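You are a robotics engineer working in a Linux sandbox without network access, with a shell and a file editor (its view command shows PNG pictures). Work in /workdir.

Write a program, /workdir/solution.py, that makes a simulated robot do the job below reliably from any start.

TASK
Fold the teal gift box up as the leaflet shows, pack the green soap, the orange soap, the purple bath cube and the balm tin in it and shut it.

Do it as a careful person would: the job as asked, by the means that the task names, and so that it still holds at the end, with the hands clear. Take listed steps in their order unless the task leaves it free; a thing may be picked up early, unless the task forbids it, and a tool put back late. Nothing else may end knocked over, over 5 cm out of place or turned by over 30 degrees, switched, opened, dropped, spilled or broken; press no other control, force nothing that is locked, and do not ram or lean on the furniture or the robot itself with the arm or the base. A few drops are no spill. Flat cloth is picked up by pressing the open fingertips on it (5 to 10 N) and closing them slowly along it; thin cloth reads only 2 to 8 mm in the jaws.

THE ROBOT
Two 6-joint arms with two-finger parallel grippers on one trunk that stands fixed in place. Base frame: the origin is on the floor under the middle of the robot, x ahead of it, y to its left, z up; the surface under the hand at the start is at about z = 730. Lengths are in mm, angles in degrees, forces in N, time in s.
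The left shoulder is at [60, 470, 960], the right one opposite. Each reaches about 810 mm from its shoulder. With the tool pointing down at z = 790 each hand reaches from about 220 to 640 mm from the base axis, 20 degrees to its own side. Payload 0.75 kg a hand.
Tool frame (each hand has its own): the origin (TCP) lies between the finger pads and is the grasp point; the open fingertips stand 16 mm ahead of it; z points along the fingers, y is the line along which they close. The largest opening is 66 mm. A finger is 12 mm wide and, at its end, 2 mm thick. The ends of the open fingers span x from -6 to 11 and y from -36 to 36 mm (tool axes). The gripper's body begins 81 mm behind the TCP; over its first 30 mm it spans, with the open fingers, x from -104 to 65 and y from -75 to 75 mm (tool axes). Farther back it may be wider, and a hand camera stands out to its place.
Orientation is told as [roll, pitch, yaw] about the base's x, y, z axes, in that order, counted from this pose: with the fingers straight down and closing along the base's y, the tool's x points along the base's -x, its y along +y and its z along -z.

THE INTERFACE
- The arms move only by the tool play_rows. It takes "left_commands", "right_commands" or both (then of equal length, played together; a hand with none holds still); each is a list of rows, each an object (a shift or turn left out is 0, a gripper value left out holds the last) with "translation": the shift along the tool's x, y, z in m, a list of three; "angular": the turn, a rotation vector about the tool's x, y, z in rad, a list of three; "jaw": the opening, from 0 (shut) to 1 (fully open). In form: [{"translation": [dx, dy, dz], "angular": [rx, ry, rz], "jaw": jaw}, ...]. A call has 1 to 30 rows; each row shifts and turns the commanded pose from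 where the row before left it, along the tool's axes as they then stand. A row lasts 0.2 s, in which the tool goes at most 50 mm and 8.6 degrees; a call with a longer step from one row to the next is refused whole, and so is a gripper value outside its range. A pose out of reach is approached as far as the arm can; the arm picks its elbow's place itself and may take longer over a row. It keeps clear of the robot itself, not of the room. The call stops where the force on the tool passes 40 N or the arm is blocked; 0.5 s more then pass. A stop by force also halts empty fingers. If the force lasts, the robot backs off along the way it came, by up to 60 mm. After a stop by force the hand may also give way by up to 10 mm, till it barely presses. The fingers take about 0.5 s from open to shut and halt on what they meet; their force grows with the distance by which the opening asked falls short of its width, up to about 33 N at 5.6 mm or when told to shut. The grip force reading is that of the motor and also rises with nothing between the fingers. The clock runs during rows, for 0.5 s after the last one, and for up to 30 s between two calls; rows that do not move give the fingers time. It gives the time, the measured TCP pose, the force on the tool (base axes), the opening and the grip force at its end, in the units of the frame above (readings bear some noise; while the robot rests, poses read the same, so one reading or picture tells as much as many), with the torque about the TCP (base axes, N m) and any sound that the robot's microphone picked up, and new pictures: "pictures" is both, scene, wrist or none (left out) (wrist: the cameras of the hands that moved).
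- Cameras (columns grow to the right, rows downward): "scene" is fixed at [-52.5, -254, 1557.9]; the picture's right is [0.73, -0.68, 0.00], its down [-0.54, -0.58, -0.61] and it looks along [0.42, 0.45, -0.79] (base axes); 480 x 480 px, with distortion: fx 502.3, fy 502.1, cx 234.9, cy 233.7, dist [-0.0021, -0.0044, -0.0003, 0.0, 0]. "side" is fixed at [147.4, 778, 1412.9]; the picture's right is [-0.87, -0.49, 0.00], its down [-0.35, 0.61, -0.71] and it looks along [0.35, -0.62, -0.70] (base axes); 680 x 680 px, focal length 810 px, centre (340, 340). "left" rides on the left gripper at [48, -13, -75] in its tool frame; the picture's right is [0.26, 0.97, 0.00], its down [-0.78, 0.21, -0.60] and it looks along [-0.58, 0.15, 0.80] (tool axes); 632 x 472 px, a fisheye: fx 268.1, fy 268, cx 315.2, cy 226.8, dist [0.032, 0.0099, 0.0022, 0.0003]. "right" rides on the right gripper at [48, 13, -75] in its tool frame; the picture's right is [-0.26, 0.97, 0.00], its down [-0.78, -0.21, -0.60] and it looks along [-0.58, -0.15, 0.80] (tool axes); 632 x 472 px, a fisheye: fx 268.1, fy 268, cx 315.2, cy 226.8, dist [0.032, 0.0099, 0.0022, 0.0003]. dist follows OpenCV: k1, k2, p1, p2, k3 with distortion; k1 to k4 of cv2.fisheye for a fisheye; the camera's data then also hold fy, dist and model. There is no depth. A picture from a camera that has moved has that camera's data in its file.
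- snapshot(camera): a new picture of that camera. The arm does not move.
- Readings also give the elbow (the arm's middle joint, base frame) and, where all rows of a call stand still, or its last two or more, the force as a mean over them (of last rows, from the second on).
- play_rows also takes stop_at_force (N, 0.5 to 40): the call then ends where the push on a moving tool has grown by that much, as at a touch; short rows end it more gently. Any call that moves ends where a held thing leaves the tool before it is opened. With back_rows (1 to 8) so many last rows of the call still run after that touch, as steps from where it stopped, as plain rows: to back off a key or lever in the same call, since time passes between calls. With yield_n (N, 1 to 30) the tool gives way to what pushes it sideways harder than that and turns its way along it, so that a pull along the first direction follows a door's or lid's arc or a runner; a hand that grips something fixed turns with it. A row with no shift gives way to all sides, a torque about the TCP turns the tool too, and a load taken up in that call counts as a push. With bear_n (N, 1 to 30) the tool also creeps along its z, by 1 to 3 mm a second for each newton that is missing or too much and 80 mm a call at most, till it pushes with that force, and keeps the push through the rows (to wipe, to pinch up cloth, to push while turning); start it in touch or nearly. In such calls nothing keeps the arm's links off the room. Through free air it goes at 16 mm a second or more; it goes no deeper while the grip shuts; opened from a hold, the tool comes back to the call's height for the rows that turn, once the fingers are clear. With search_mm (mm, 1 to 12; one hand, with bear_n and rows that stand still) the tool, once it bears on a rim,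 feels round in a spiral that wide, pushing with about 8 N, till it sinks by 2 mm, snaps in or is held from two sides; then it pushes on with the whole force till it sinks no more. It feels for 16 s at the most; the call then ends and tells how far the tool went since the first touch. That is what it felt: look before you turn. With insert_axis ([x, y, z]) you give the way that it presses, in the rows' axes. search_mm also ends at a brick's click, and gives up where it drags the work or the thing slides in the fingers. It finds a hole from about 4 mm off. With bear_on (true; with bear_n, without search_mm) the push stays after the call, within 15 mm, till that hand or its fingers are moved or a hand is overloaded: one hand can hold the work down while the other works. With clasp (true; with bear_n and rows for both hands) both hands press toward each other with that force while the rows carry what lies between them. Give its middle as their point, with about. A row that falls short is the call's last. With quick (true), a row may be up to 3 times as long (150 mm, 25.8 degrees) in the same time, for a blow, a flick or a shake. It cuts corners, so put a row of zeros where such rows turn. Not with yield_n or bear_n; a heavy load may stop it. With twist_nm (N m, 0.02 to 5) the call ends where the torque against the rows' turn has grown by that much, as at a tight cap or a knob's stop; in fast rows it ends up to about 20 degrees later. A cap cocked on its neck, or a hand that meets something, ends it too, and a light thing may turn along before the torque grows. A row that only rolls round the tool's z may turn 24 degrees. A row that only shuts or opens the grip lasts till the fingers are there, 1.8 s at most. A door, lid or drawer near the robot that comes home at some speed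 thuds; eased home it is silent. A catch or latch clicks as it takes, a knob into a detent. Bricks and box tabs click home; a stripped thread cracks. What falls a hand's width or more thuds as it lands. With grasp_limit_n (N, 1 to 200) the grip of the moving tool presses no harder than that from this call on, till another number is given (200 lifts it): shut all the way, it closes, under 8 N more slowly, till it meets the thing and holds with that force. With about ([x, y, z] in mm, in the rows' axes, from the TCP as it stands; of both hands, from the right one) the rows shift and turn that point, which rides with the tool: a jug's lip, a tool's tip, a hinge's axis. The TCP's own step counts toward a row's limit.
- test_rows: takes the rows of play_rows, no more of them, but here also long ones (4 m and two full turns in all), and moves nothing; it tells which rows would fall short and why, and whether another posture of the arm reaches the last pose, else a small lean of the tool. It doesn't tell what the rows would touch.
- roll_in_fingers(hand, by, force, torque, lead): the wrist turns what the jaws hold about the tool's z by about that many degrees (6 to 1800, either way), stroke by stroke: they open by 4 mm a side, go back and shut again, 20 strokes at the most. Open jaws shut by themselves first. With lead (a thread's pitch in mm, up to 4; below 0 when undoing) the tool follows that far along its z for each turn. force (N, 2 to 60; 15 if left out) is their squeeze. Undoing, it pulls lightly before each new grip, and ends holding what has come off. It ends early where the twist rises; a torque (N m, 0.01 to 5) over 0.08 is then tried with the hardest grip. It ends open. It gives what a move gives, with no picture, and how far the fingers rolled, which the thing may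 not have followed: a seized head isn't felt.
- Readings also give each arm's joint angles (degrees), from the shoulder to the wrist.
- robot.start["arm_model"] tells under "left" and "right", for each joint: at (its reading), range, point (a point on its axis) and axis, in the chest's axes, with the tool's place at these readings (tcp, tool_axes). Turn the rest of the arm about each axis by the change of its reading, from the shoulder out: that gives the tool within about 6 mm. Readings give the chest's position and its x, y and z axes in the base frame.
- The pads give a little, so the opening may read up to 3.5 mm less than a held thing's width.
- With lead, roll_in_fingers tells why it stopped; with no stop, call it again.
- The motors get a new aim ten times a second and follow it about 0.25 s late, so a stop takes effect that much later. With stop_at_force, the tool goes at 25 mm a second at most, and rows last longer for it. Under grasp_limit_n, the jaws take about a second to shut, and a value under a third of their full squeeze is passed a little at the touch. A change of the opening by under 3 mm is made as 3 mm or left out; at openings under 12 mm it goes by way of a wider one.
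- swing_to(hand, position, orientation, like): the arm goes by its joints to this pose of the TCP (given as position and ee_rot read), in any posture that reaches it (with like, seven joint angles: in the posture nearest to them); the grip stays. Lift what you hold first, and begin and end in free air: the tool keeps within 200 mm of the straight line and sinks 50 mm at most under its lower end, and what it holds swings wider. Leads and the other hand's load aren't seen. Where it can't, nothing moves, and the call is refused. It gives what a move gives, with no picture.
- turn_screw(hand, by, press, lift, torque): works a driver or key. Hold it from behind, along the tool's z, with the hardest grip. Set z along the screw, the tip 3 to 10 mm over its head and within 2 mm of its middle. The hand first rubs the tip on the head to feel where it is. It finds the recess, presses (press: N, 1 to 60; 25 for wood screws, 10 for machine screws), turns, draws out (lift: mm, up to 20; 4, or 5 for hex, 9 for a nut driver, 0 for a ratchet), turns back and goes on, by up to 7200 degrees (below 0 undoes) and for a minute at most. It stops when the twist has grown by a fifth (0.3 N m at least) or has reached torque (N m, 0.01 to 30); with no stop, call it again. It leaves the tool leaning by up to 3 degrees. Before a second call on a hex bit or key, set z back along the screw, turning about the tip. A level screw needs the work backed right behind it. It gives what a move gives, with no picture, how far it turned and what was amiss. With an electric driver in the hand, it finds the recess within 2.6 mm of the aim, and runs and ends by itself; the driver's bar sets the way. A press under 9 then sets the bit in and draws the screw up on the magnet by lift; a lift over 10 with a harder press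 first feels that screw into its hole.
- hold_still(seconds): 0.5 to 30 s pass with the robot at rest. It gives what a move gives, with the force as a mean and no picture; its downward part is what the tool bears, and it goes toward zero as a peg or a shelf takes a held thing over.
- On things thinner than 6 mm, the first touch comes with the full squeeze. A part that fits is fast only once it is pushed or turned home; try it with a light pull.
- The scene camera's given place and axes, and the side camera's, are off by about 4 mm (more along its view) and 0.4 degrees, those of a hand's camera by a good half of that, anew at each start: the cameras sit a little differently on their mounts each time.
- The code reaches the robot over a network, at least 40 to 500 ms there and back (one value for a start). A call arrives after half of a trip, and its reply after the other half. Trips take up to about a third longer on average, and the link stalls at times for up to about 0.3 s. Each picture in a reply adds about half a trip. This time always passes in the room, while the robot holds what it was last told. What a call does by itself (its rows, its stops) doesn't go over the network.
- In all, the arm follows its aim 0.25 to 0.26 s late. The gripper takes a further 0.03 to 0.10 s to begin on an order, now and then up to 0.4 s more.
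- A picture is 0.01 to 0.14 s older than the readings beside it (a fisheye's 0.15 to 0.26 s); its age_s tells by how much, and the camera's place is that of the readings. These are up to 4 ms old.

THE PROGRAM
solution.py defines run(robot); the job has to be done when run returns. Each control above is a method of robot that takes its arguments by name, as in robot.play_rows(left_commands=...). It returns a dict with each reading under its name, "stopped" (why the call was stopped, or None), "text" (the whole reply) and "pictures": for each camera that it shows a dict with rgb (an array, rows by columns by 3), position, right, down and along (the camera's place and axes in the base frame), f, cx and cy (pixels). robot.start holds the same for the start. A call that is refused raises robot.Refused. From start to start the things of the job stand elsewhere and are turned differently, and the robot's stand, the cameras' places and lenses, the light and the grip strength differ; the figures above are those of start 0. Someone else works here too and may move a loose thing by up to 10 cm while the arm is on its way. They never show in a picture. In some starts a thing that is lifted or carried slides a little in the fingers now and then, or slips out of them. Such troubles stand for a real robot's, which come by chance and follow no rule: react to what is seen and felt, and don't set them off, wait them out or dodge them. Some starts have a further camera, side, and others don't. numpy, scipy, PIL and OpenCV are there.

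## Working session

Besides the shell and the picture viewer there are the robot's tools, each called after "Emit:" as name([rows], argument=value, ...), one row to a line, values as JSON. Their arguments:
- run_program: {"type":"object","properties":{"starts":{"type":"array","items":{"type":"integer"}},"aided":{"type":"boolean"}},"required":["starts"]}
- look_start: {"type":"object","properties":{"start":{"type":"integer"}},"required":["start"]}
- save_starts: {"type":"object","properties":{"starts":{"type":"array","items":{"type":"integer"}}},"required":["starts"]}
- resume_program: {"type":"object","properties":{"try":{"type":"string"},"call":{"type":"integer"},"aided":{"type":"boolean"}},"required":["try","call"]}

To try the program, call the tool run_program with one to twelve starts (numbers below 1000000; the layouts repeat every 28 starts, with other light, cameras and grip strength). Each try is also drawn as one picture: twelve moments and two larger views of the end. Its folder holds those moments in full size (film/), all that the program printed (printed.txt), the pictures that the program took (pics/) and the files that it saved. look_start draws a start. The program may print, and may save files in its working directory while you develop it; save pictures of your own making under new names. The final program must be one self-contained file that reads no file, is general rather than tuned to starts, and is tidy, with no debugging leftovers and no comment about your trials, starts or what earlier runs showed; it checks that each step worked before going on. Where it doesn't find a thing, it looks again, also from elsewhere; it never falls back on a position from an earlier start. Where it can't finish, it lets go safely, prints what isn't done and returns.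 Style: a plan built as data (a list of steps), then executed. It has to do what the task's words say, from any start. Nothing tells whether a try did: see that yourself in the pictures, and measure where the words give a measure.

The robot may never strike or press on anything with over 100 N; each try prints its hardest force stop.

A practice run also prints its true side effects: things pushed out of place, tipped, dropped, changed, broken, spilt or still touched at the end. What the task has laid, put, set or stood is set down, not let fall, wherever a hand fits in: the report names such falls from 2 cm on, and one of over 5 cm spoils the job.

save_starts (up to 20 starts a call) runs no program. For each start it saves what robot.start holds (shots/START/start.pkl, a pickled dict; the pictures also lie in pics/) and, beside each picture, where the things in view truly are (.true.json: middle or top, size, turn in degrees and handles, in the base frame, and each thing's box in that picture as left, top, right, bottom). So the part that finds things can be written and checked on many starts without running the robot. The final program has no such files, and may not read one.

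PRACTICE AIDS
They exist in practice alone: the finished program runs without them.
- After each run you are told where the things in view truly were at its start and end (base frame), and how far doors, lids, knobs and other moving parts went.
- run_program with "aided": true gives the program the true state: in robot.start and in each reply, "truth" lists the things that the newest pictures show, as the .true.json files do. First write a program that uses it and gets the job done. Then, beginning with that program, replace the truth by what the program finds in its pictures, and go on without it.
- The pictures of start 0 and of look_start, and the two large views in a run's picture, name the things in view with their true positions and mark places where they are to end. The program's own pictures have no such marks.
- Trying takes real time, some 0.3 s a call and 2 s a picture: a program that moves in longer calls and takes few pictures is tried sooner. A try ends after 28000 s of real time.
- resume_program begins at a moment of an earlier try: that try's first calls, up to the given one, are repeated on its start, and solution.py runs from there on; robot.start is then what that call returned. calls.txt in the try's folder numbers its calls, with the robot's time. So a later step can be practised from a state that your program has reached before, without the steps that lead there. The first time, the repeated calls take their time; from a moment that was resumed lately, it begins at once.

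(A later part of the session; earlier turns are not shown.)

```bash
cd /workdir; wc -l src/*.py; cat src/a_geometry.py src/b_blank.py
```

```text
  158 src/a_geometry.py
  100 src/b_blank.py
  105 src/c_picture.py
  216 src/d_world.py
  294 src/e_motion.py
   74 src/f_survey.py
  237 src/g_handling.py
  450 src/h_folding.py
  155 src/i_packing.py
   66 src/z_plan.py
 1855 total
import re
import time
from itertools import product

import cv2
import numpy as np
from scipy.spatial.transform import Rotation

X, Y, Z = np.eye(3)
TABLE = 730.0
HANDS = LEFT, RIGHT = "left", "right"


def vec(*values):
    return np.array(values, float)


def norm(v):
    return np.linalg.norm(v, axis=-1)


def sin(degrees):
    return np.sin(np.radians(degrees))


def cos(degrees):
    return np.cos(np.radians(degrees))


def polar(radius, degrees):
    """A point in the plane across the x axis, at an angle from y toward z."""
    return radius * vec(0, cos(degrees), sin(degrees))


def shift(x=0.0, y=0.0, z=0.0):
    pose = np.eye(4)
    pose[:3, 3] = x, y, z
    return pose


def turn(axis, degrees=None, about=None):
    """Rotation about an axis through a point; with no angle, the axis is a rotation vector in degrees."""
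    size = float(np.linalg.norm(axis))
    pose = np.eye(4)
    if size < 1e-12:
        return pose
    x, y, z = np.asarray(axis, float) / size
    angle = np.radians(size if degrees is None else degrees)
    cross = np.array([[0, -z, y], [z, 0, -x], [-y, x, 0]])
    pose[:3, :3] += np.sin(angle) * cross + (1 - np.cos(angle)) * cross @ cross
    if about is not None:
        pose[:3, 3] = about - pose[:3, :3] @ about
    return pose


def frame(axes, origin):
    """Pose from three nearly orthogonal axes and an origin."""
    u, _, v = np.linalg.svd(np.array(axes, float).T)
    pose = shift(*origin)
    pose[:3, :3] = u @ v
    return pose


def inverse(pose):
    out = np.eye(4)
    out[:3, :3] = pose[:3, :3].T
    out[:3, 3] = -pose[:3, :3].T @ pose[:3, 3]
    return out


def apply(pose, points):
    return np.asarray(points, float) @ pose[:3, :3].T + pose[:3, 3]


def difference(a, b):
    """Shift (mm) and rotation vector (degrees) that take pose a to pose b."""
    return b[:3, 3] - a[:3, 3], Rotation.from_matrix(b[:3, :3] @ a[:3, :3].T).as_rotvec(degrees=True)


def displaced(pose, move, spin=(0, 0, 0)):
    return shift(*move) @ turn(spin, about=pose[:3, 3]) @ pose


def line(a, b, step=30.0, swing=6.0):
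    """Evenly spaced poses after a, up to b."""
    move, spin = difference(a, b)
    count = int(np.ceil(max(norm(move) / step, norm(spin) / swing, 1e-6)))
    return [displaced(a, move * k / count, spin * k / count) for k in range(1, count + 1)]


def steps(first, last, size):
    """Evenly spaced values after first, up to last."""
    return np.linspace(first, last, int(np.ceil(max(abs(last - first) / size, 1e-6))) + 1)[1:]


def wrap(degrees):
    return (degrees + 180.0) % 360.0 - 180.0


DOWN = turn(Y, 180)
TIP = shift(3.5, 0, 16)
JOINTS = [0, 1, 3, 4, 5, 6]


def tool(x, y, z, yaw=0.0, lean_x=0.0, lean_y=0.0):
    """Fingertips at a point, pointing down, turned by yaw and with the wrist leaning toward x and y."""
    return shift(x, y, z) @ turn((-lean_y, lean_x, 0)) @ turn(Z, yaw) @ DOWN


class Chain:
    """Kinematics of one arm, from joint angles in degrees to the frame between the fingertips."""

    def __init__(self, model, chest):
        self.at = vec(*model["at"])[JOINTS]
        self.points = np.array(model["point"])[JOINTS] + chest
        self.axes = np.array(model["axis"])[JOINTS]
        self.axes /= norm(self.axes)[:, None]
        self.limits = np.array(model["range"])[JOINTS]
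        self.tip = frame(model["tool_axes"], model["tcp"] + chest) @ TIP
        self.shoulder = self.points[1]

    def forward(self, q):
        pose, points, axes = np.eye(4), [], []
        for point, axis, angle in zip(self.points, self.axes, q - self.at):
            points.append(apply(pose, point))
            axes.append(pose[:3, :3] @ axis)
            pose = pose @ turn(axis, angle, point)
        return pose @ self.tip, np.array(points), np.array(axes)

    def solve(self, goal, q=None):
        """Joint angles for a pose, near q or in the ordinary posture, and what is left of the distance."""
        fresh = q is None
        q = self.seed(goal) if fresh else q.copy()
        for _ in range(25):
            pose, points, axes = self.forward(q)
            move, spin = difference(pose, goal)
            error = np.r_[move, 3.5 * spin]
            if norm(error) < 0.02:
                break
            slope = np.hstack([np.radians(np.cross(axes, pose[:3, 3] - points)), 3.5 * axes]).T
            change = np.linalg.solve(slope.T @ slope + 0.006 * np.eye(6), slope.T @ error)
            q += change * min(1.0, 25.0 / np.abs(change).max())
        if fresh:
            q[5] = wrap(q[5])
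        return q, norm(error)

    def seed(self, goal):
        q = vec(self.at[0], 35, 85, 0, 60, 0)
        now = self.forward(q)[0][:3, 3] - self.shoulder
        wanted = apply(goal, (0, 0, -216)) - self.shoulder
        q[0] += self.axes[0, 2] * wrap(np.degrees(np.arctan2(wanted[1], wanted[0]) - np.arctan2(now[1], now[0])))
        pose, _, axes = self.forward(q)
        q[5] = np.degrees(np.arctan2(np.cross(pose[:3, 0], goal[:3, 0]) @ axes[5], pose[:3, 0] @ goal[:3, 0]))
        return q

    def margin(self, q):
        """Degrees left before the nearest joint limit or the wrist's straight posture."""
        return min((q - self.limits[:, 0]).min(), (self.limits[:, 1] - q).min(), q[4] - 10, q[2] - 16)
CARD = 1.5


def mirrored(outline):
    return [(-x, y) for x, y in outline][::-1]


def symmetric(outline):
    return outline + mirrored(outline)


SIDE = [(91, -57.2), (145, -57.2), (145, 57.2), (91, 57.2)]
BACK_EAR = [(93.7, 57.2), (143.5, 57.2), (143.5, 96), (133.5, 116.3), (93.7, 116.3)]
FRONT_EAR = [(x, -y) for x, y in BACK_EAR][::-1]
WING = [(87.3, 119), (96, 120.5), (105, 126.3), (115, 137), (125, 152.3), (134.5, 170.5), (134.5, 202.5), (87.3, 220.5)]

# The blank laid flat, seen from its inside: x along the base, y toward the lid.
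# Each panel has its parent, a point on its crease, the crease's axis and its outline.
PANELS = {
    "base": (None, (0, 0), (1, 0), symmetric([(91, -59.6), (91, 59.6)])),
    "right side": ("base", (91, 0), (0, -1), SIDE),
    "left side": ("base", (-91, 0), (0, 1), mirrored(SIDE)),
    "right front ear": ("right side", (118, -57.2), (-1, 0), FRONT_EAR),
    "left front ear": ("left side", (-118, -57.2), (-1, 0), mirrored(FRONT_EAR)),
    "right back ear": ("right side", (118, 57.2), (1, 0), BACK_EAR),
    "left back ear": ("left side", (-118, 57.2), (1, 0), mirrored(BACK_EAR)),
    "front wall": ("base", (0, -59.6), (-1, 0), symmetric([(91.5, -113.5), (91.5, -59.6)])),
    "wall top": ("front wall", (0, -113.5), (-1, 0), symmetric([(89, -118.4), (89, -113.5)])),
    "inner wall": ("wall top", (0, -118.4), (-1, 0), symmetric([(86, -171.5), (88.7, -118.4)])),
    "back wall": ("base", (0, 59.6), (1, 0), symmetric([(91, 59.6), (91, 113.5)])),
    "lid": ("back wall", (0, 113.5), (1, 0), symmetric([(87.3, 113.5), (87.3, 225.2)])),
    "lid flap": ("lid", (0, 225.2), (1, 0), symmetric([(83, 225.2), (72, 272)])),
    "right lid wing": ("lid", (87.3, 186.5), (0, -1), WING),
    "left lid wing": ("lid", (-87.3, 186.5), (0, 1), mirrored(WING)),
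}
NAMES = list(PANELS)
INDEX = {name: i for i, name in enumerate(NAMES)}
PARENT = [INDEX.get(PANELS[name][0]) for name in NAMES]
# A crease's frame has x along the crease, y toward the panel and z out of the parent's inside face.
CREASE = [frame([(*axis, 0), (-axis[1], axis[0], 0), Z], (*point, 0)) for _, point, axis, _ in PANELS.values()]

LENGTH = {name: apply(inverse(CREASE[INDEX[name]]), [(x, y, 0) for x, y in PANELS[name][3]])[:, 1].max() for name in NAMES}


def carried_by():
    """For each panel, which creases move it."""
    table = np.eye(len(NAMES), dtype=bool)
    for i in range(1, len(NAMES)):
        table[i] |= table[PARENT[i]]
    return table[:, 1:]


def borders():
    """Per panel its bounding lines; and points along all outlines, with their outward normals and panels."""
    lines = np.zeros((len(NAMES), 8, 3))
    lines[:, :, 2] = -1e3
    points, normals, owners = [], [], []
    for i, name in enumerate(NAMES):
        outline = np.array(PANELS[name][3], float)
        for j, (a, b) in enumerate(zip(outline, np.roll(outline, -1, 0))):
            normal = vec(b[1] - a[1], a[0] - b[0]) / norm(b - a)
            lines[i, j] = *normal, -normal @ a
            count = max(1, int(norm(b - a) / 5))
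            for k in range(count):
                x, y = a + (b - a) * (k + 0.5) / count
                if y < -171 and 30 < abs(x) < 71:
                    if not 37 < abs(x) < 64:
                        continue
                    y -= 2.3
                points.append((x, y, 0))
                normals.append((*normal, 0))
                owners.append(i)
    return lines, np.array(points), np.array(normals), np.array(owners)


CARRIED = carried_by()
BOUNDS, EDGE_POINTS, EDGE_NORMALS, EDGE_OWNERS = borders()


def placed_panels(base, angles):
    """For each panel, the pose that takes flat coordinates to the room."""
    poses = [base]
    for i in range(1, len(NAMES)):
        poses.append(poses[PARENT[i]] @ turn(CREASE[i][:3, 0], angles[i - 1], CREASE[i][:3, 3]))
    return np.array(poses)


def cast(poses, origin, rays, chosen=slice(None)):
    """How far along each ray each panel is met; infinite where it is missed."""
    poses, bounds = poses[chosen], BOUNDS[chosen]
    start = np.einsum("pji,pj->pi", poses[:, :3, :3], origin - poses[:, :3, 3])
    way = rays @ poses[:, :3, :3]
    depth = -start[:, None, 2] / np.where(np.abs(way[..., 2]) < 1e-9, 1e-9, way[..., 2])
    hit = start[:, None, :2] + depth[..., None] * way[..., :2]
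    outside = (hit @ bounds[:, :, :2].transpose(0, 2, 1) + bounds[:, None, :, 2]).max(2)
    return np.where((outside < 0) & (depth > 0), depth, np.inf)


def edge_points(poses):
    return np.einsum("nij,nj->ni", poses[EDGE_OWNERS, :3, :3], EDGE_POINTS) + poses[EDGE_OWNERS, :3, 3]
```

```bash
cd /workdir; cat src/c_picture.py src/d_world.py
```

```text
class Picture:
    """One picture with its lens; the camera's frame has x to the right, y down and z along the view."""

    def __init__(self, data):
        self.pose = frame([data["right"], data["down"], data["along"]], data["position"])
        self.focus = vec(data["f"], data.get("fy", data["f"]))
        self.centre = vec(data["cx"], data["cy"])
        self.fisheye = data.get("model") == "fisheye"
        dist = np.zeros(5) if data.get("dist") is None else data["dist"]
        self.radial = dist[:4] if self.fisheye else [dist[0], dist[1], dist[4], 0.0]
        self.rgb = np.asarray(data["rgb"], np.float32)
        self.bright = self.rgb.max(2)
        self.cyan = self.rgb[..., 1:].min(2) - self.rgb[..., 0]
        smooth = cv2.GaussianBlur(self.rgb, (0, 0), 0.7)
        blue_green = smooth[..., 1:].min(2)
        teal = (blue_green - smooth[..., 0]) / (blue_green + 20)
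        lit = (smooth.max(2) > 0.3 * np.percentile(self.bright, 90)) | (teal > 0.27)
        # 1 on the teal card, -1 on anything else, 0 where the robot or darkness hides the view.
        self.card = np.clip((teal - 0.1) / 0.08, -1, 1) * lit

    def hide_fingers(self, mount, width):
        for sign in (1, -1):
            corners = [(x, sign * (width / 2 + y), -h) for h in (-0.5, 25, 50, 70)
                       for x in (-5.5 - 0.36 * h, 5.5 + 0.22 * h) for y in (-0.7, 3.4 + 0.42 * h)]
            outline = cv2.convexHull(self.pixels(apply(inverse(mount), corners)).astype(np.int32))
            cv2.fillConvexPoly(self.card, outline, 0.0)

    def stretch(self, radius):
        square = np.minimum(radius * radius, 3.0)
        a, b, c, d = self.radial
        return 1 + square * (a + square * (b + square * (c + square * d)))

    def pixels(self, points):
        off = norm(points[..., :2]) + 1e-9
        radius = np.arctan2(off, points[..., 2]) if self.fisheye else off / np.maximum(points[..., 2], 1.0)
        return points[..., :2] * (radius * self.stretch(radius) / off)[..., None] * self.focus + self.centre

    def rays(self, pixels):
        flat = (pixels - self.centre) / self.focus
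        seen = norm(flat) + 1e-9
        radius = seen
        for _ in range(5):
            radius = seen / self.stretch(radius)
        angle = radius if self.fisheye else np.arctan(radius)
        return np.concatenate([flat * (np.sin(angle) / seen)[..., None], np.cos(angle)[..., None]], -1)

    def shows(self, points, border=4):
        pixels = self.pixels(points)
        size = vec(*self.bright.shape[::-1])
        return (pixels > border).all(-1) & (pixels < size - border).all(-1) & (points[..., 2] > 0.15 * norm(points))


def sample(image, pixels):
    grid = pixels.reshape(-1, pixels.shape[-2], 2).astype(np.float32)
    found = cv2.remap(image, grid[..., 0], grid[..., 1], cv2.INTER_LINEAR, borderValue=0)
    return found.reshape(pixels.shape[:-1] + image.shape[2:])


def across(picture, points, along, outward):
    """Where edge points are seen, and the edges' outward normals in the picture."""
    pixels = picture.pixels(points)
    tangent = picture.pixels(points + 0.3 * along) - pixels
    normal = tangent[:, ::-1] * (1, -1) / (norm(tangent)[:, None] + 1e-9)
    side = ((picture.pixels(points + 0.3 * outward) - pixels) * normal).sum(1)
    return pixels, normal * np.where(side < 0, -1, 1)[:, None]


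def step_place(profiles, index, half):
    """Offset, in samples, of the step in each profile from the given index."""
    part = profiles[np.arange(len(profiles))[:, None], index[:, None] + np.arange(-half, half + 1)]
    rise = part[:, :1] - part[:, -1:]
    share = (part - part[:, -1:]) / np.where(np.abs(rise) < 1, 1, rise)
    return np.clip(share, 0, 1).sum(1) - 0.5 - half


def fit_mount(picture, mount, width):
    """Corrects a hand camera's place from the outline of the dark fingers; gives it with the number of matches."""
    points, along, middles = [], [], []
    for sign in (1, -1):
        for a, b, count in (((4.8, 0, 0), (-4.8, 0, 0), 4), ((-4.8, 0, 0), (-28.1, 6.3, -66), 10),
                            ((4.8, 2.66, 0), (10.25, 13.1, -26), 8)):
            a, b = ((vec(*end) + Y * width / 2) * (1, sign, 1) for end in (a, b))
            for share in np.linspace(0.2, 0.8, count) if count == 4 else np.linspace(0.06, 0.95, count):
                points.append(a + share * (b - a))
                along.append((b - a) / norm(b - a))
                middles.append((-0.5, sign * (width / 2 + 3), -16))
    axes, given = mount[:3, :3], mount[:3, 3]
    points, along, middles, place = np.array(points), np.array(along), np.array(middles), given
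    for span in (16, 12, 6, 3):
        pixels, normal = across(picture, (points - place) @ axes, along @ axes, (points - middles) @ axes)
        offsets = np.arange(-span - 2, span + 2.01, 0.5)
        bright = sample(picture.bright, pixels[:, None] + offsets[:, None] * normal[:, None])
        i = np.arange(4, len(offsets) - 4)
        score = np.where((bright[:, i - 4] < 70) & (bright[:, i + 4] > 90), bright[:, i + 1] - bright[:, i - 1], 0)
        score = score * np.exp(-0.5 * (offsets[i] / span) ** 2)
        best, found = score.argmax(1) + 4, score.max(1) > 10
        target = pixels + normal * (offsets[best] + 0.5 * step_place(bright, best, 4))[:, None]
        for _ in range(4):
            miss, *moved = (((picture.pixels((points - place - 0.01 * way) @ axes) - target) * normal).sum(1)
                            for way in (0 * X, X, Y, Z))
            slope = (np.array(moved) - miss).T / 0.01
            weight = found / ((span / 6) ** 2 + miss ** 2)
            place = place - np.linalg.solve(slope.T @ (slope * weight[:, None]) + np.eye(3) / 6,
                                            slope.T @ (weight * miss) + (place - given) / 6)
    return frame(axes.T, place), int((found & (np.abs(miss) < 0.6)).sum())
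BOX, ANGLES = slice(0, 3), slice(3, 17)
ARM = {"left": slice(17, 34), "right": slice(34, 51)}
FOUND = 0.55  # Share of the box's edges that a picture has to confirm.
ARM_SPREAD = vec(0.8, 0.8, 1, 3, 3, 3, 2, 2, 2, 0.2, 0.2, 0.8, 0.8, 0.8, 0.25, 0.25, 0.25)


def screws(axes, points):
    """Velocity fields of turns by one degree."""
    return np.radians(np.hstack([axes, np.cross(points, axes)]))


SLIDES = np.hstack([np.zeros((3, 3)), np.eye(3)])


def lying(x, y, yaw):
    return shift(x, y, TABLE + CARD / 2) @ turn(Z, yaw)


class World:
    """A Kalman filter over the box's place, its creases and the errors of the arms' readings.

    An arm's error consists of six joint offsets, a shift and a tilt of its foot, and a passing rest.
    """

    def __init__(self, chains):
        self.chains = chains
        self.looks = dict.fromkeys(HANDS, 0)
        self.x = np.zeros(51)
        self.cov = np.diag(np.r_[15, 15, 3, np.full(14, 0.2), ARM_SPREAD, ARM_SPREAD] ** 2)

    def box(self):
        return lying(*self.x[BOX])

    def put(self, pose, mm, degrees):
        """Takes it that the box has been moved to about this pose."""
        self.x[BOX] = *pose[:2, 3], np.degrees(np.arctan2(pose[1, 0], pose[0, 0]))
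        self.loosen(mm, degrees)

    def panels(self):
        return placed_panels(self.box(), self.x[ANGLES])

    def angle(self, panel):
        return self.x[2 + INDEX[panel]]

    def spread(self, panel):
        return np.sqrt(np.diag(self.cov))[2 + INDEX[panel]]

    def crease(self, panel):
        return self.panels()[PARENT[INDEX[panel]]] @ CREASE[INDEX[panel]]

    def gap(self, points):
        """How near points come to the card."""
        poses = self.panels()
        local = (points - poses[:, None, :3, 3]) @ poses[:, :3, :3]
        outside = (local[..., :2] @ BOUNDS[:, :, :2].transpose(0, 2, 1) + BOUNDS[:, None, :, 2]).max(2)
        return np.hypot(outside.clip(0), local[..., 2]).min()

    def expect(self, panel, angle, spread):
        i = 2 + INDEX[panel]
        self.cov[i, :] = self.cov[:, i] = 0
        self.x[i], self.cov[i, i] = angle, spread ** 2

    def doubt(self, degrees, *panels):
        for panel in panels:
            self.cov[2 + INDEX[panel], 2 + INDEX[panel]] += degrees ** 2

    def loosen(self, mm, degrees):
        self.cov[BOX, BOX] += np.diag([mm, mm, degrees]) ** 2

    def arm_moved(self, hand, degrees):
        keep = np.exp(-degrees / 40)
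        rest = slice(ARM[hand].start + 11, ARM[hand].stop)
        self.x[rest] *= keep
        self.cov[rest, :] *= keep
        self.cov[:, rest] *= keep
        self.cov[rest, rest] += np.diag(ARM_SPREAD[11:] ** 2) * (1 - keep ** 2)

    def foot(self, hand):
        error = self.x[ARM[hand]]
        return shift(*error[6:9]) @ turn((*error[9:11], 0), about=self.chains[hand].shoulder)

    def tip(self, hand, q):
        """Where the fingertips truly are at these joint readings."""
        error = self.x[ARM[hand]]
        return displaced(self.foot(hand) @ self.chains[hand].forward(q + error[:6])[0], error[11:14], error[14:])

    def joints(self, hand, pose, q=None):
        error = self.x[ARM[hand]]
        plain = inverse(self.foot(hand)) @ displaced(pose, -error[11:14], -error[14:])
        q, miss = self.chains[hand].solve(plain, None if q is None else q + error[:6])
        return q - error[:6], miss

    def slopes(self, hand, q, points, owners, gradient):
        """How each edge point's offset in the picture changes with the state."""
        poses = self.panels()
        creases = np.array([poses[PARENT[i]] @ CREASE[i] for i in range(1, len(NAMES))])
        tip, joints, axes = self.chains[hand].forward(q)
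        wrench = np.hstack([np.cross(points, gradient), gradient])
        slopes = np.zeros((len(points), len(self.x)))
        slopes[:, BOX] = wrench @ np.vstack([SLIDES[:2], screws(Z, poses[0, :3, 3])]).T
        slopes[:, ANGLES] = wrench @ screws(creases[:, :3, 0], creases[:, :3, 3]).T * CARRIED[owners]
        slopes[:, ARM[hand]] = -wrench @ np.vstack([screws(axes, joints), SLIDES, screws(np.eye(3)[:2], joints[1]),
                                                    SLIDES, screws(np.eye(3), tip[:3, 3])]).T
        return slopes

    def edges(self, camera):
        """Outline points on the faces turned to the camera, with their directions and outward normals."""
        poses = self.panels()
        points, axes = edge_points(poses), poses[EDGE_OWNERS, :3, :3]
        outward, face = np.einsum("nij,nj->ni", axes, EDGE_NORMALS), axes[:, :, 2]
        points += face * (CARD / 2 * np.sign(((camera[:3, 3] - points) * face).sum(1)))[:, None]
        return points, np.cross(face, outward), outward

    def outline(self, picture, camera):
        """The edge points in view: their numbers, pixels and normals, and whether no card lies behind them."""
        points, along, outward = self.edges(camera)
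        poses, axes, eye = self.panels(), camera[:3, :3], camera[:3, 3]
        local = (points - eye) @ axes
        k = np.flatnonzero(picture.shows(local))
        pixels, normal = across(picture, local[k], along[k] @ axes, outward[k] @ axes)
        inside, on, near, far = (cast(poses, eye, picture.rays(pixels + off * normal) @ axes.T) for off in (-3, 0, 3, 6))
        distance, behind = norm(local[k]), np.minimum(near, far).min(0)
        faced = inside.argmin(0) == EDGE_OWNERS[k]
        keep = (on.min(0) > distance - 4) & np.isfinite(inside.min(0)) & (np.isinf(behind) | faced & (behind > distance + 8))
        return k[keep], pixels[keep], normal[keep], np.isinf(behind[keep])

    def match(self, picture, camera, span):
        """Edge points that the picture shows within span pixels, their places there, and how many it should show."""
        k, pixels, normal, free = self.outline(picture, camera)
        if not len(k):
            return k, pixels, normal, 0
        offsets = np.arange(-span - 3, span + 3.01, 0.5)
        track = pixels[:, None] + offsets[:, None] * normal[:, None]
        card, cyan = sample(picture.card, track), sample(picture.cyan, track)
        i = np.arange(6, len(offsets) - 6)
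        fall = (cyan[:, i - 2] - cyan[:, i + 2]) / (np.maximum(cyan[:, i - 2], cyan[:, i + 2]).clip(0) + 15)
        inside, outside = card[:, i - 6] + card[:, i - 4], card[:, i + 6] + card[:, i + 4]
        strength = np.where(free[:, None], fall * (outside < -0.8), np.abs(fall) * (np.abs(outside) > 0.3) * (span < 9))
        score = np.where((inside > 0.8) & (strength > 0.16), np.abs(cyan[:, i - 1] - cyan[:, i + 1]), 0)
        score = score * np.exp(-0.5 * (offsets[i] / (span + 1)) ** 2)
        best, found = score.argmax(1) + 6, score.max(1) > 1
        target = pixels + normal * (offsets[best] + 0.5 * step_place(cyan, best, 3))[:, None]
        hidden = (card[:, np.abs(offsets) <= 3] == 0).any(1)
        return k[found], target[found], normal[found], int((found | ~hidden).sum())

    def search_place(self, picture, camera, spread):
        """Moves the box to where the outline of its well-known panels fits the picture best."""
        k, _, normal, free = self.outline(picture, camera)
        known = ~(CARRIED & (np.sqrt(np.diag(self.cov))[ANGLES] > 5)).any(1)[EDGE_OWNERS[k]] & free
        if known.sum() < 20:
            return
        stride = 1 + known.sum() // 150
        points, normal = self.edges(camera)[0][k[known]][::stride], normal[known][::stride]
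        grid = np.stack(np.meshgrid(*[np.linspace(-2.8, 2.8, count) for count in (19, 19, 11)]), -1).reshape(-1, 3)
        moves = grid * spread
        reach = 3 + 0.35 * spread[0] * picture.focus[0] / np.median(norm(points - camera[:3, 3]))
        arms = (points[:, :2] - self.x[:2]) @ (1, 1j)
        flat = arms * np.exp(1j * np.radians(moves[:, 2:])) + ((moves[:, :2] + self.x[:2]) @ (1, 1j))[:, None]
        pixels = picture.pixels(apply(inverse(camera), np.stack(np.broadcast_arrays(flat.real, flat.imag, points[:, 2]), -1)))
        blurred = cv2.GaussianBlur(picture.card, (0, 0), reach / 2)
        score = (sample(blurred, pixels - reach * normal) - sample(blurred, pixels + reach * normal)).mean(1)
        self.x[BOX] += moves[(score - 0.012 * norm(grid) ** 2).argmax()]

    def search_angle(self, picture, camera, panel):
        """Turns a panel to the angle at which its edges and its area fit the picture best."""
        i, mean, spread = 2 + INDEX[panel], self.angle(panel), self.spread(panel)
        angles = np.arange(max(-12, mean - 3 * spread), min(135, mean + 3 * spread), 3.0)
        pixels = np.stack(np.meshgrid(*[np.arange(4, size, 7) for size in picture.card.shape[::-1]]), -1).reshape(-1, 2)
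        card, rays = picture.card[pixels[:, 1], pixels[:, 0]], picture.rays(pixels) @ camera[:3, :3].T
        moved = CARRIED[:, INDEX[panel] - 1]
        bare = (card != 0) & np.isinf(cast(self.panels(), camera[:3, 3], rays, ~moved)).all(0)
        scores = []
        for angle in angles:
            self.x[i] = angle
            k, _, _, due = self.match(picture, camera, 3)
            covered = np.isfinite(cast(self.panels(), camera[:3, 3], rays[bare], moved)).any(0)
            scores.append(2 * len(k) - due + 0.25 * card[bare][covered].sum() - 2 * ((angle - mean) / spread) ** 2)
        self.x[i] = angles[np.argmax(scores)]

    def refine(self, hand, q, mount, picture, prior, spans):
        """Fits the whole state to the picture's edges; gives its covariance and the numbers of fitting and due points."""
        knowledge = np.linalg.inv(self.cov)
        for span in spans:
            k, target, normal, due = self.match(picture, self.tip(hand, q) @ mount, span)
            if len(k) < 12:
                return self.cov, 0, due
            for _ in range(2):
                camera = self.tip(hand, q) @ mount
                points = self.edges(camera)[0][k]
                miss, *moved = (((picture.pixels(apply(inverse(camera), points + 0.05 * way)) - target) * normal).sum(1)
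                                for way in (0 * X, X, Y, Z))
                slopes = self.slopes(hand, q, points, EDGE_OWNERS[k], (np.array(moved) - miss).T / 0.05)
                weight = 0.2 / (max(0.7, span / 4) ** 2 + miss ** 2)
                total = knowledge + slopes.T @ (slopes * weight[:, None])
                self.x = self.x - np.linalg.solve(total, slopes.T @ (weight * miss) + knowledge @ (self.x - prior))
        return np.linalg.inv(total), int((np.abs(miss) < 1.5).sum()), due

    def observe(self, hand, q, mount, picture):
        """Takes in a hand camera's picture, if the box is found in it; gives the share of its edges that fit."""
        prior, camera = self.x.copy(), self.tip(hand, q) @ mount
        rough = self.looks[hand] < 3
        spread = np.sqrt(np.diag(self.cov)[BOX] + rough * vec(12, 12, 3) ** 2)
        if spread[:2].max() > 2.5:
            self.search_place(picture, camera, np.maximum(spread, (spread[:2].max(), spread[:2].max(), 1)))
        unsure = [panel for panel in NAMES[1:] if self.spread(panel) > 5]
        for panel in unsure + unsure[:-1]:
            self.search_angle(picture, camera, panel)
        spans = (30, 20, 12, 6, 3, 3) if rough or spread[0] > 14 else (12, 7, 4, 3, 3)
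        cov, fitting, due = self.refine(hand, q, mount, picture, prior, spans)
        share = fitting / max(due, 30)
        if share < FOUND:
            self.x = prior
        else:
            self.cov = cov
            self.looks[hand] += 1
        return share
```

```bash
cd /workdir; cat src/e_motion.py
```

```text
OPEN = 66.0
FLOOR = -0.6
FRICTION = vec(0.15, 0.52, 0.33, 0.13, 0.23, 0.16)  # Degrees by which each unloaded joint trails its command.
STIFFNESS = vec(2.4, 4.6, 4.0, 0.7, 1.1, 0.3)  # N m per degree

# Points of the gripper's rail and of its camera parts; below PLATFORM_TOP they keep beyond PLATFORM_EDGE.
BULK = np.array([(x, y, -h) for spans in (((-36, 28), (-77, 77), (92, 128)), ((-124, -36), (-25, 25), (110, 160)),
                                          ((20, 63), (-29, 29), (82, 112)))
                 for x, y, h in product(*(np.linspace(a, b, (b - a) // 12 + 2) for a, b in spans))])
PLATFORM_EDGE, PLATFORM_TOP = 186.0, 842.0


def hand_points(width):
    """Points of the gripper and along its fingers' edges, without their tips."""
    return np.vstack([BULK, [(x, sign * (width / 2 + y), -h) for h in range(14, 68, 3) for sign in (1, -1)
                             for x in (-4.8 - 0.35 * h, 4.8 + 0.21 * h) for y in (0, 2.7 + 0.4 * h)]])


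class Failed(Exception):
    """A step could not be done."""


class Arm:
    """One arm's readings and the command that it was last given."""

    def __init__(self, name, start):
        self.name = name
        self.chain = Chain(start["arm_model"][name], vec(*start["chest position"]))
        self.read(start)
        self.forget(0.75)
        self.mount = self.given_mount = inverse(self.reading) @ Picture(start["pictures"][name]).pose
        self.mount_matches = 30

    def read(self, reply):
        def value(key):
            return np.array(reply[f"{self.name}_{key}"], float)

        tool = shift(*value("position"))
        tool[:3, :3] = Rotation.from_euler("xyz", value("ee_rot"), degrees=True).as_matrix()
        self.reading = tool @ DOWN @ TIP
        self.q = self.chain.solve(self.reading, value("joint angles")[JOINTS])[0]
        self.width, self.grip, self.force = float(value("width")), float(value("grip_force")), value("contact_force")

    def sag(self, q):
        """Degrees by which each joint has to be led against the weight that it bears."""
        tip, points, axes = self.chain.forward(q)
        wrist, hand = (np.cross(axes, point - points)[:, 2] / 1000 for point in (points[4], tip[:3, 3]))
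        return wrist * (0, 2.68, 1.2, 0, 0, 0) + hand * (0, 0, 0, 1.84, 0.53, 0)

    def relax(self):
        self.aim, self.way = self.q.copy(), np.zeros(6)
        self.push, self.finger, self.jaw = np.zeros(3), 0.0, None

    def forget(self, sagged=0.25):
        """After a stop the robot goes on from about where the arm is."""
        self.relax()
        self.command, self.lessons = self.chain.forward(self.q + sagged * self.sag(self.q))[0], 0

    def row(self, q, jaw, push, finger):
        """The row that brings the joints to q, leading each by its friction and by its share of the push."""
        self.way = np.clip(self.way + (q - self.aim) / 0.08, -1, 1)
        self.aim, self.finger = q, finger
        self.push = self.push + (push - self.push) * min(1.0, 9.0 / (norm(push - self.push) + 1e-9))
        tip, points, axes = self.chain.forward(q)
        torque = np.cross(axes, apply(tip, Y * finger) - points) @ self.push / 1000
        way, sag = self.way.copy(), self.sag(q)
        way[1] = max(way[1], min(FLOOR, -1 - self.push[2] / 5))
        lead = sag + way * (FRICTION - (0, 0.46 * sag[1], 0, 0, 0, 0)) + torque / STIFFNESS
        wanted = self.chain.forward(q + lead)[0] @ inverse(TIP)
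        last = self.command @ inverse(TIP)
        move, spin = difference(last, wanted)
        share = min(1.0, 49.0 / (norm(move) + 1e-9), 8.5 / (norm(spin) + 1e-9))
        self.command = displaced(last, share * move, share * spin) @ TIP
        row = {"translation": list(share * move @ last[:3, :3] / 1000),
               "angular": list(np.radians(share * spin @ last[:3, :3]))}
        if jaw is not None and jaw != self.jaw:
            row["jaw"], self.jaw = float(np.clip(jaw / OPEN, 0, 1)), jaw
        return row

    def learn(self):
        """Refines what the robot's command is taken to be, from where the arm has come to rest in free air."""
        move, spin = difference(self.chain.forward(self.aim)[0], self.reading)
        self.lessons += 1
        gain = 0.8 / self.lessons
        self.command = displaced(self.command, max(gain, 0.35) * move.clip(-8 * gain - 2, 8 * gain + 2),
                                 max(0.7 * gain, 0.15) * spin.clip(-1, 1))


class Rig:
    """The robot with what is known about the room."""

    def __init__(self, robot):
        self.robot = robot
        self.arms = {hand: Arm(hand, robot.start) for hand in HANDS}
        self.world = World({hand: arm.chain for hand, arm in self.arms.items()})
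        self.fixed_cameras = [name for name in robot.start["pictures"] if name not in HANDS]
        self.clearance, self.clicks, self.troubled = None, 0, False
        self.packed, self.handed_over = set(), None
        for hand in HANDS:
            self.check_mount(hand, Picture(robot.start["pictures"][hand]))

    def check_mount(self, hand, picture):
        arm = self.arms[hand]
        if arm.width > OPEN - 1 and arm.mount_matches < 44:
            mount, matches = fit_mount(picture, arm.given_mount, arm.width)
            if matches > arm.mount_matches:
                arm.mount, arm.mount_matches = mount, matches

    def tip(self, hand):
        return self.world.tip(hand, self.arms[hand].q)

    def goal(self, hand):
        return self.world.tip(hand, self.arms[hand].aim)

    def call(self, control, **arguments):
        reply = getattr(self.robot, control)(**arguments)
        self.clicks += str(reply.get("heard")).count("click")
        if control != "snapshot":
            for hand, arm in self.arms.items():
                before = arm.q
                arm.read(reply)
                self.world.arm_moved(hand, norm(arm.q - before))
        return reply

    def play(self, hand, postures, jaw=None, hold=0, push=(0, 0, 0), finger=0.0, **options):
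        """Runs through joint postures; tells whether the run came to its end.

        The push is a force that the tips are to exert, at the place finger along their closing line.
        A run that is stopped while it pushes on purpose, or because card left the jaws, is taken up again.
        """
        arm, push = self.arms[hand], vec(*push)
        jaws = list(jaw) if np.ndim(jaw) else [jaw] * len(postures)
        rows = list(zip(postures, jaws))
        rows += rows[-1:] * hold
        stops = 0
        while rows:
            commands = [arm.row(q, opening, push, finger) for q, opening in rows[:30]]
            reply = self.call("play_rows", **{hand + "_commands": commands}, **options)
            if any("out of reach" in key for key in reply):
                arm.forget()
                return False
            if not reply["stopped"]:
                rows = rows[30:]
                continue
            stops += 1
            emptied = "left the tool" in reply["stopped"]
            self.recover(hand)
            if stops > 3 or not (emptied or push.any()) or "stop_at_force" in options:
                return False
            row = re.search(r"row (\d+)", reply["stopped"])
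            rows = rows[max(0, min(int(row[1]), len(rows)) - 2) if row else 0:]
            push = push if emptied else 0.6 * push
        return True

    def recover(self, hand):
        """A stop ends all commands, so a hand that was holding the work down takes that up again."""
        for name, arm in self.arms.items():
            aim, push, finger = arm.aim, arm.push, arm.finger
            arm.forget()
            if name != hand and push.any():
                self.call("play_rows", **{name + "_commands": [arm.row(aim, None, push, finger) for _ in range(3)]})

    def release(self, hand, opening):
        """Opens the jaws where they stand, and makes sure of it."""
        for _ in range(3):
            self.stay(hand, jaw=opening, hold=1, grasp_limit_n=200)
            if self.arms[hand].width > opening - 4:
                return
            self.arms[hand].jaw = None
        raise Failed(f"the {hand} jaws don't open")

    def reach(self, hand, poses, q=None):
        """Joint postures along poses, as far as the arm can take them."""
        found = []
        for pose in poses:
            q, miss = self.world.joints(hand, pose, q)
            bulk = apply(pose, BULK)
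            cramped = ((bulk[:, 0] < PLATFORM_EDGE) & (bulk[:, 2] < PLATFORM_TOP)).any()
            if miss > 0.5 or cramped or self.arms[hand].chain.margin(q) < 1.2:
                break
            found.append(q)
        return found

    def postures(self, hand, poses, q=None):
        found = self.reach(hand, poses, q)
        if len(found) < len(poses):
            raise Failed(f"a pose is out of the {hand} arm's reach")
        return found

    def effort(self, hand, poses, spare=0.0):
        """How awkward it is to go to the first of these poses and through the rest; infinite if it can't be done."""
        arm, found = self.arms[hand], self.reach(hand, poses)
        if len(found) < len(poses) or min(map(arm.chain.margin, found)) < spare:
            return np.inf
        tight = max(0.0, 9 - min(map(arm.chain.margin, found)))
        return np.abs(np.diff(found, axis=0)).sum() + 0.1 * np.abs(found[0] - arm.aim).sum() + 15 * tight

    def easiest(self, hand, options, poses):
        """Of options, each with its own cost, the one whose poses suit the arm best."""
        efforts = {option: cost + self.effort(hand, poses(option)) for option, cost in options.items()}
        if not np.isfinite(min(efforts.values())):
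            raise Failed(f"the work is out of the {hand} arm's reach")
        return min(efforts, key=efforts.get)

    def follow(self, hand, poses, **options):
        """Runs through poses; fails if the arm is stopped on its way."""
        if not self.play(hand, self.postures(hand, poses, self.arms[hand].aim), **options):
            raise Failed(f"the {hand} arm was stopped")

    def move(self, hand, pose, step=30.0, swing=6.0, **options):
        self.follow(hand, line(self.goal(hand), pose, step, swing), **options)

    def stay(self, hand, hold=2, **options):
        self.play(hand, [self.arms[hand].aim], hold=hold, **options)

    def wait(self, seconds):
        self.call("hold_still", seconds=seconds)

    def sweep(self, hand, start, end):
        """Joint postures straight from one to another, spaced to fit the rows' limits."""
        chain = self.arms[hand].chain
        count = int(np.abs(end - start).max() / 8) + 1
        while True:
            postures = [start + (end - start) * k / count for k in range(count + 1)]
            poses = [chain.forward(q)[0] for q in postures]
            if all(norm(move) < 42 and norm(spin) < 8 for move, spin in map(difference, poses, poses[1:])):
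                return postures[1:]
            count += 1 + count // 10

    def lifted(self, hand, q, level):
        """The posture q, with the fingertips raised to a level if they are below it."""
        pose = self.world.tip(hand, q)
        return (self.reach(hand, [shift(z=level - pose[2, 3]) @ pose], q) or [q])[0] if pose[2, 3] < level else q

    def travel(self, hand, pose, height=100.0, jaw=None):
        """Goes up to a height over the table, across to a place above the pose and down to it."""
        arm, here = self.arms[hand], self.goal(hand)
        rise, fall = (line(end, shift(z=max(0, TABLE + height - end[2, 3])) @ end) for end in (here, pose))
        rise = self.reach(hand, rise, arm.aim) or [arm.aim]
        last = self.postures(hand, [pose])
        fall = last + self.reach(hand, fall, last[0])
        level = min(self.world.tip(hand, q)[2, 3] for q in (rise[-1], fall[-1]))
        postures = rise + [self.lifted(hand, q, level) for q in self.sweep(hand, rise[-1], fall[-1])] + fall[::-1]
        if not self.play(hand, postures, jaw=[None] * len(rise) + [jaw] * (len(postures) - len(rise)), hold=1):
            raise Failed(f"the {hand} arm was stopped on its way")
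        arm.learn()

    def withdraw(self, hand, back=0.0, height=120.0):
        """Eases off, draws the fingers back along themselves and lifts them, as far as the arm can."""
        here = self.goal(hand)
        out = shift(z=3) @ here @ shift(z=-back)
        poses = line(here, shift(z=3) @ here, 1.5) + line(shift(z=3) @ here, out, 15)
        poses += line(out, shift(z=max(0, TABLE + height - out[2, 3])) @ out)
        self.play(hand, self.reach(hand, poses, self.arms[hand].aim))

    def picture(self, hand):
        """A picture from the hand once it has come to rest; the picture's place renews the readings."""
        arm = self.arms[hand]
        time.sleep(0.3)
        picture = Picture(self.call("snapshot", camera=hand)["pictures"][hand])
        arm.reading = picture.pose @ inverse(arm.given_mount)
        arm.q = arm.chain.solve(arm.reading, arm.q)[0]
        self.check_mount(hand, picture)
        picture.hide_fingers(arm.mount, arm.width)
        return picture

    def fixed_views(self):
        pictures = [Picture(self.call("snapshot", camera=name)["pictures"][name]) for name in self.fixed_cameras]
        return [(picture, picture.pose) for picture in pictures]

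    def view(self, hand):
        """A picture from the hand, with the camera's true pose."""
        picture = self.picture(hand)
        return picture, self.tip(hand) @ self.arms[hand].mount

    def look(self, hand):
        """Measures the box from where the hand is; gives the view, or None if the box isn't found in it."""
        arm, picture = self.arms[hand], self.picture(hand)
        share = self.world.observe(hand, arm.q, arm.mount, picture)
        return (picture, self.tip(hand) @ arm.mount) if share >= FOUND else None

    def settle(self, hand, target, within=2.5, look=False):
        """Brings the tips through free air to target(), which is worked out anew after a look."""
        arm = self.arms[hand]
        for attempt in range(3):
            self.move(hand, target(), step=10, hold=2)
            if look and attempt == 0:
                self.look(hand)
            if norm((self.tip(hand) - self.goal(hand))[:3, 3]) > 9:
                arm.lessons = 0
                raise Failed(f"the {hand} hand is held off its place")
            arm.learn()
            if norm((self.tip(hand) - target())[:3, 3]) < within:
                return
```

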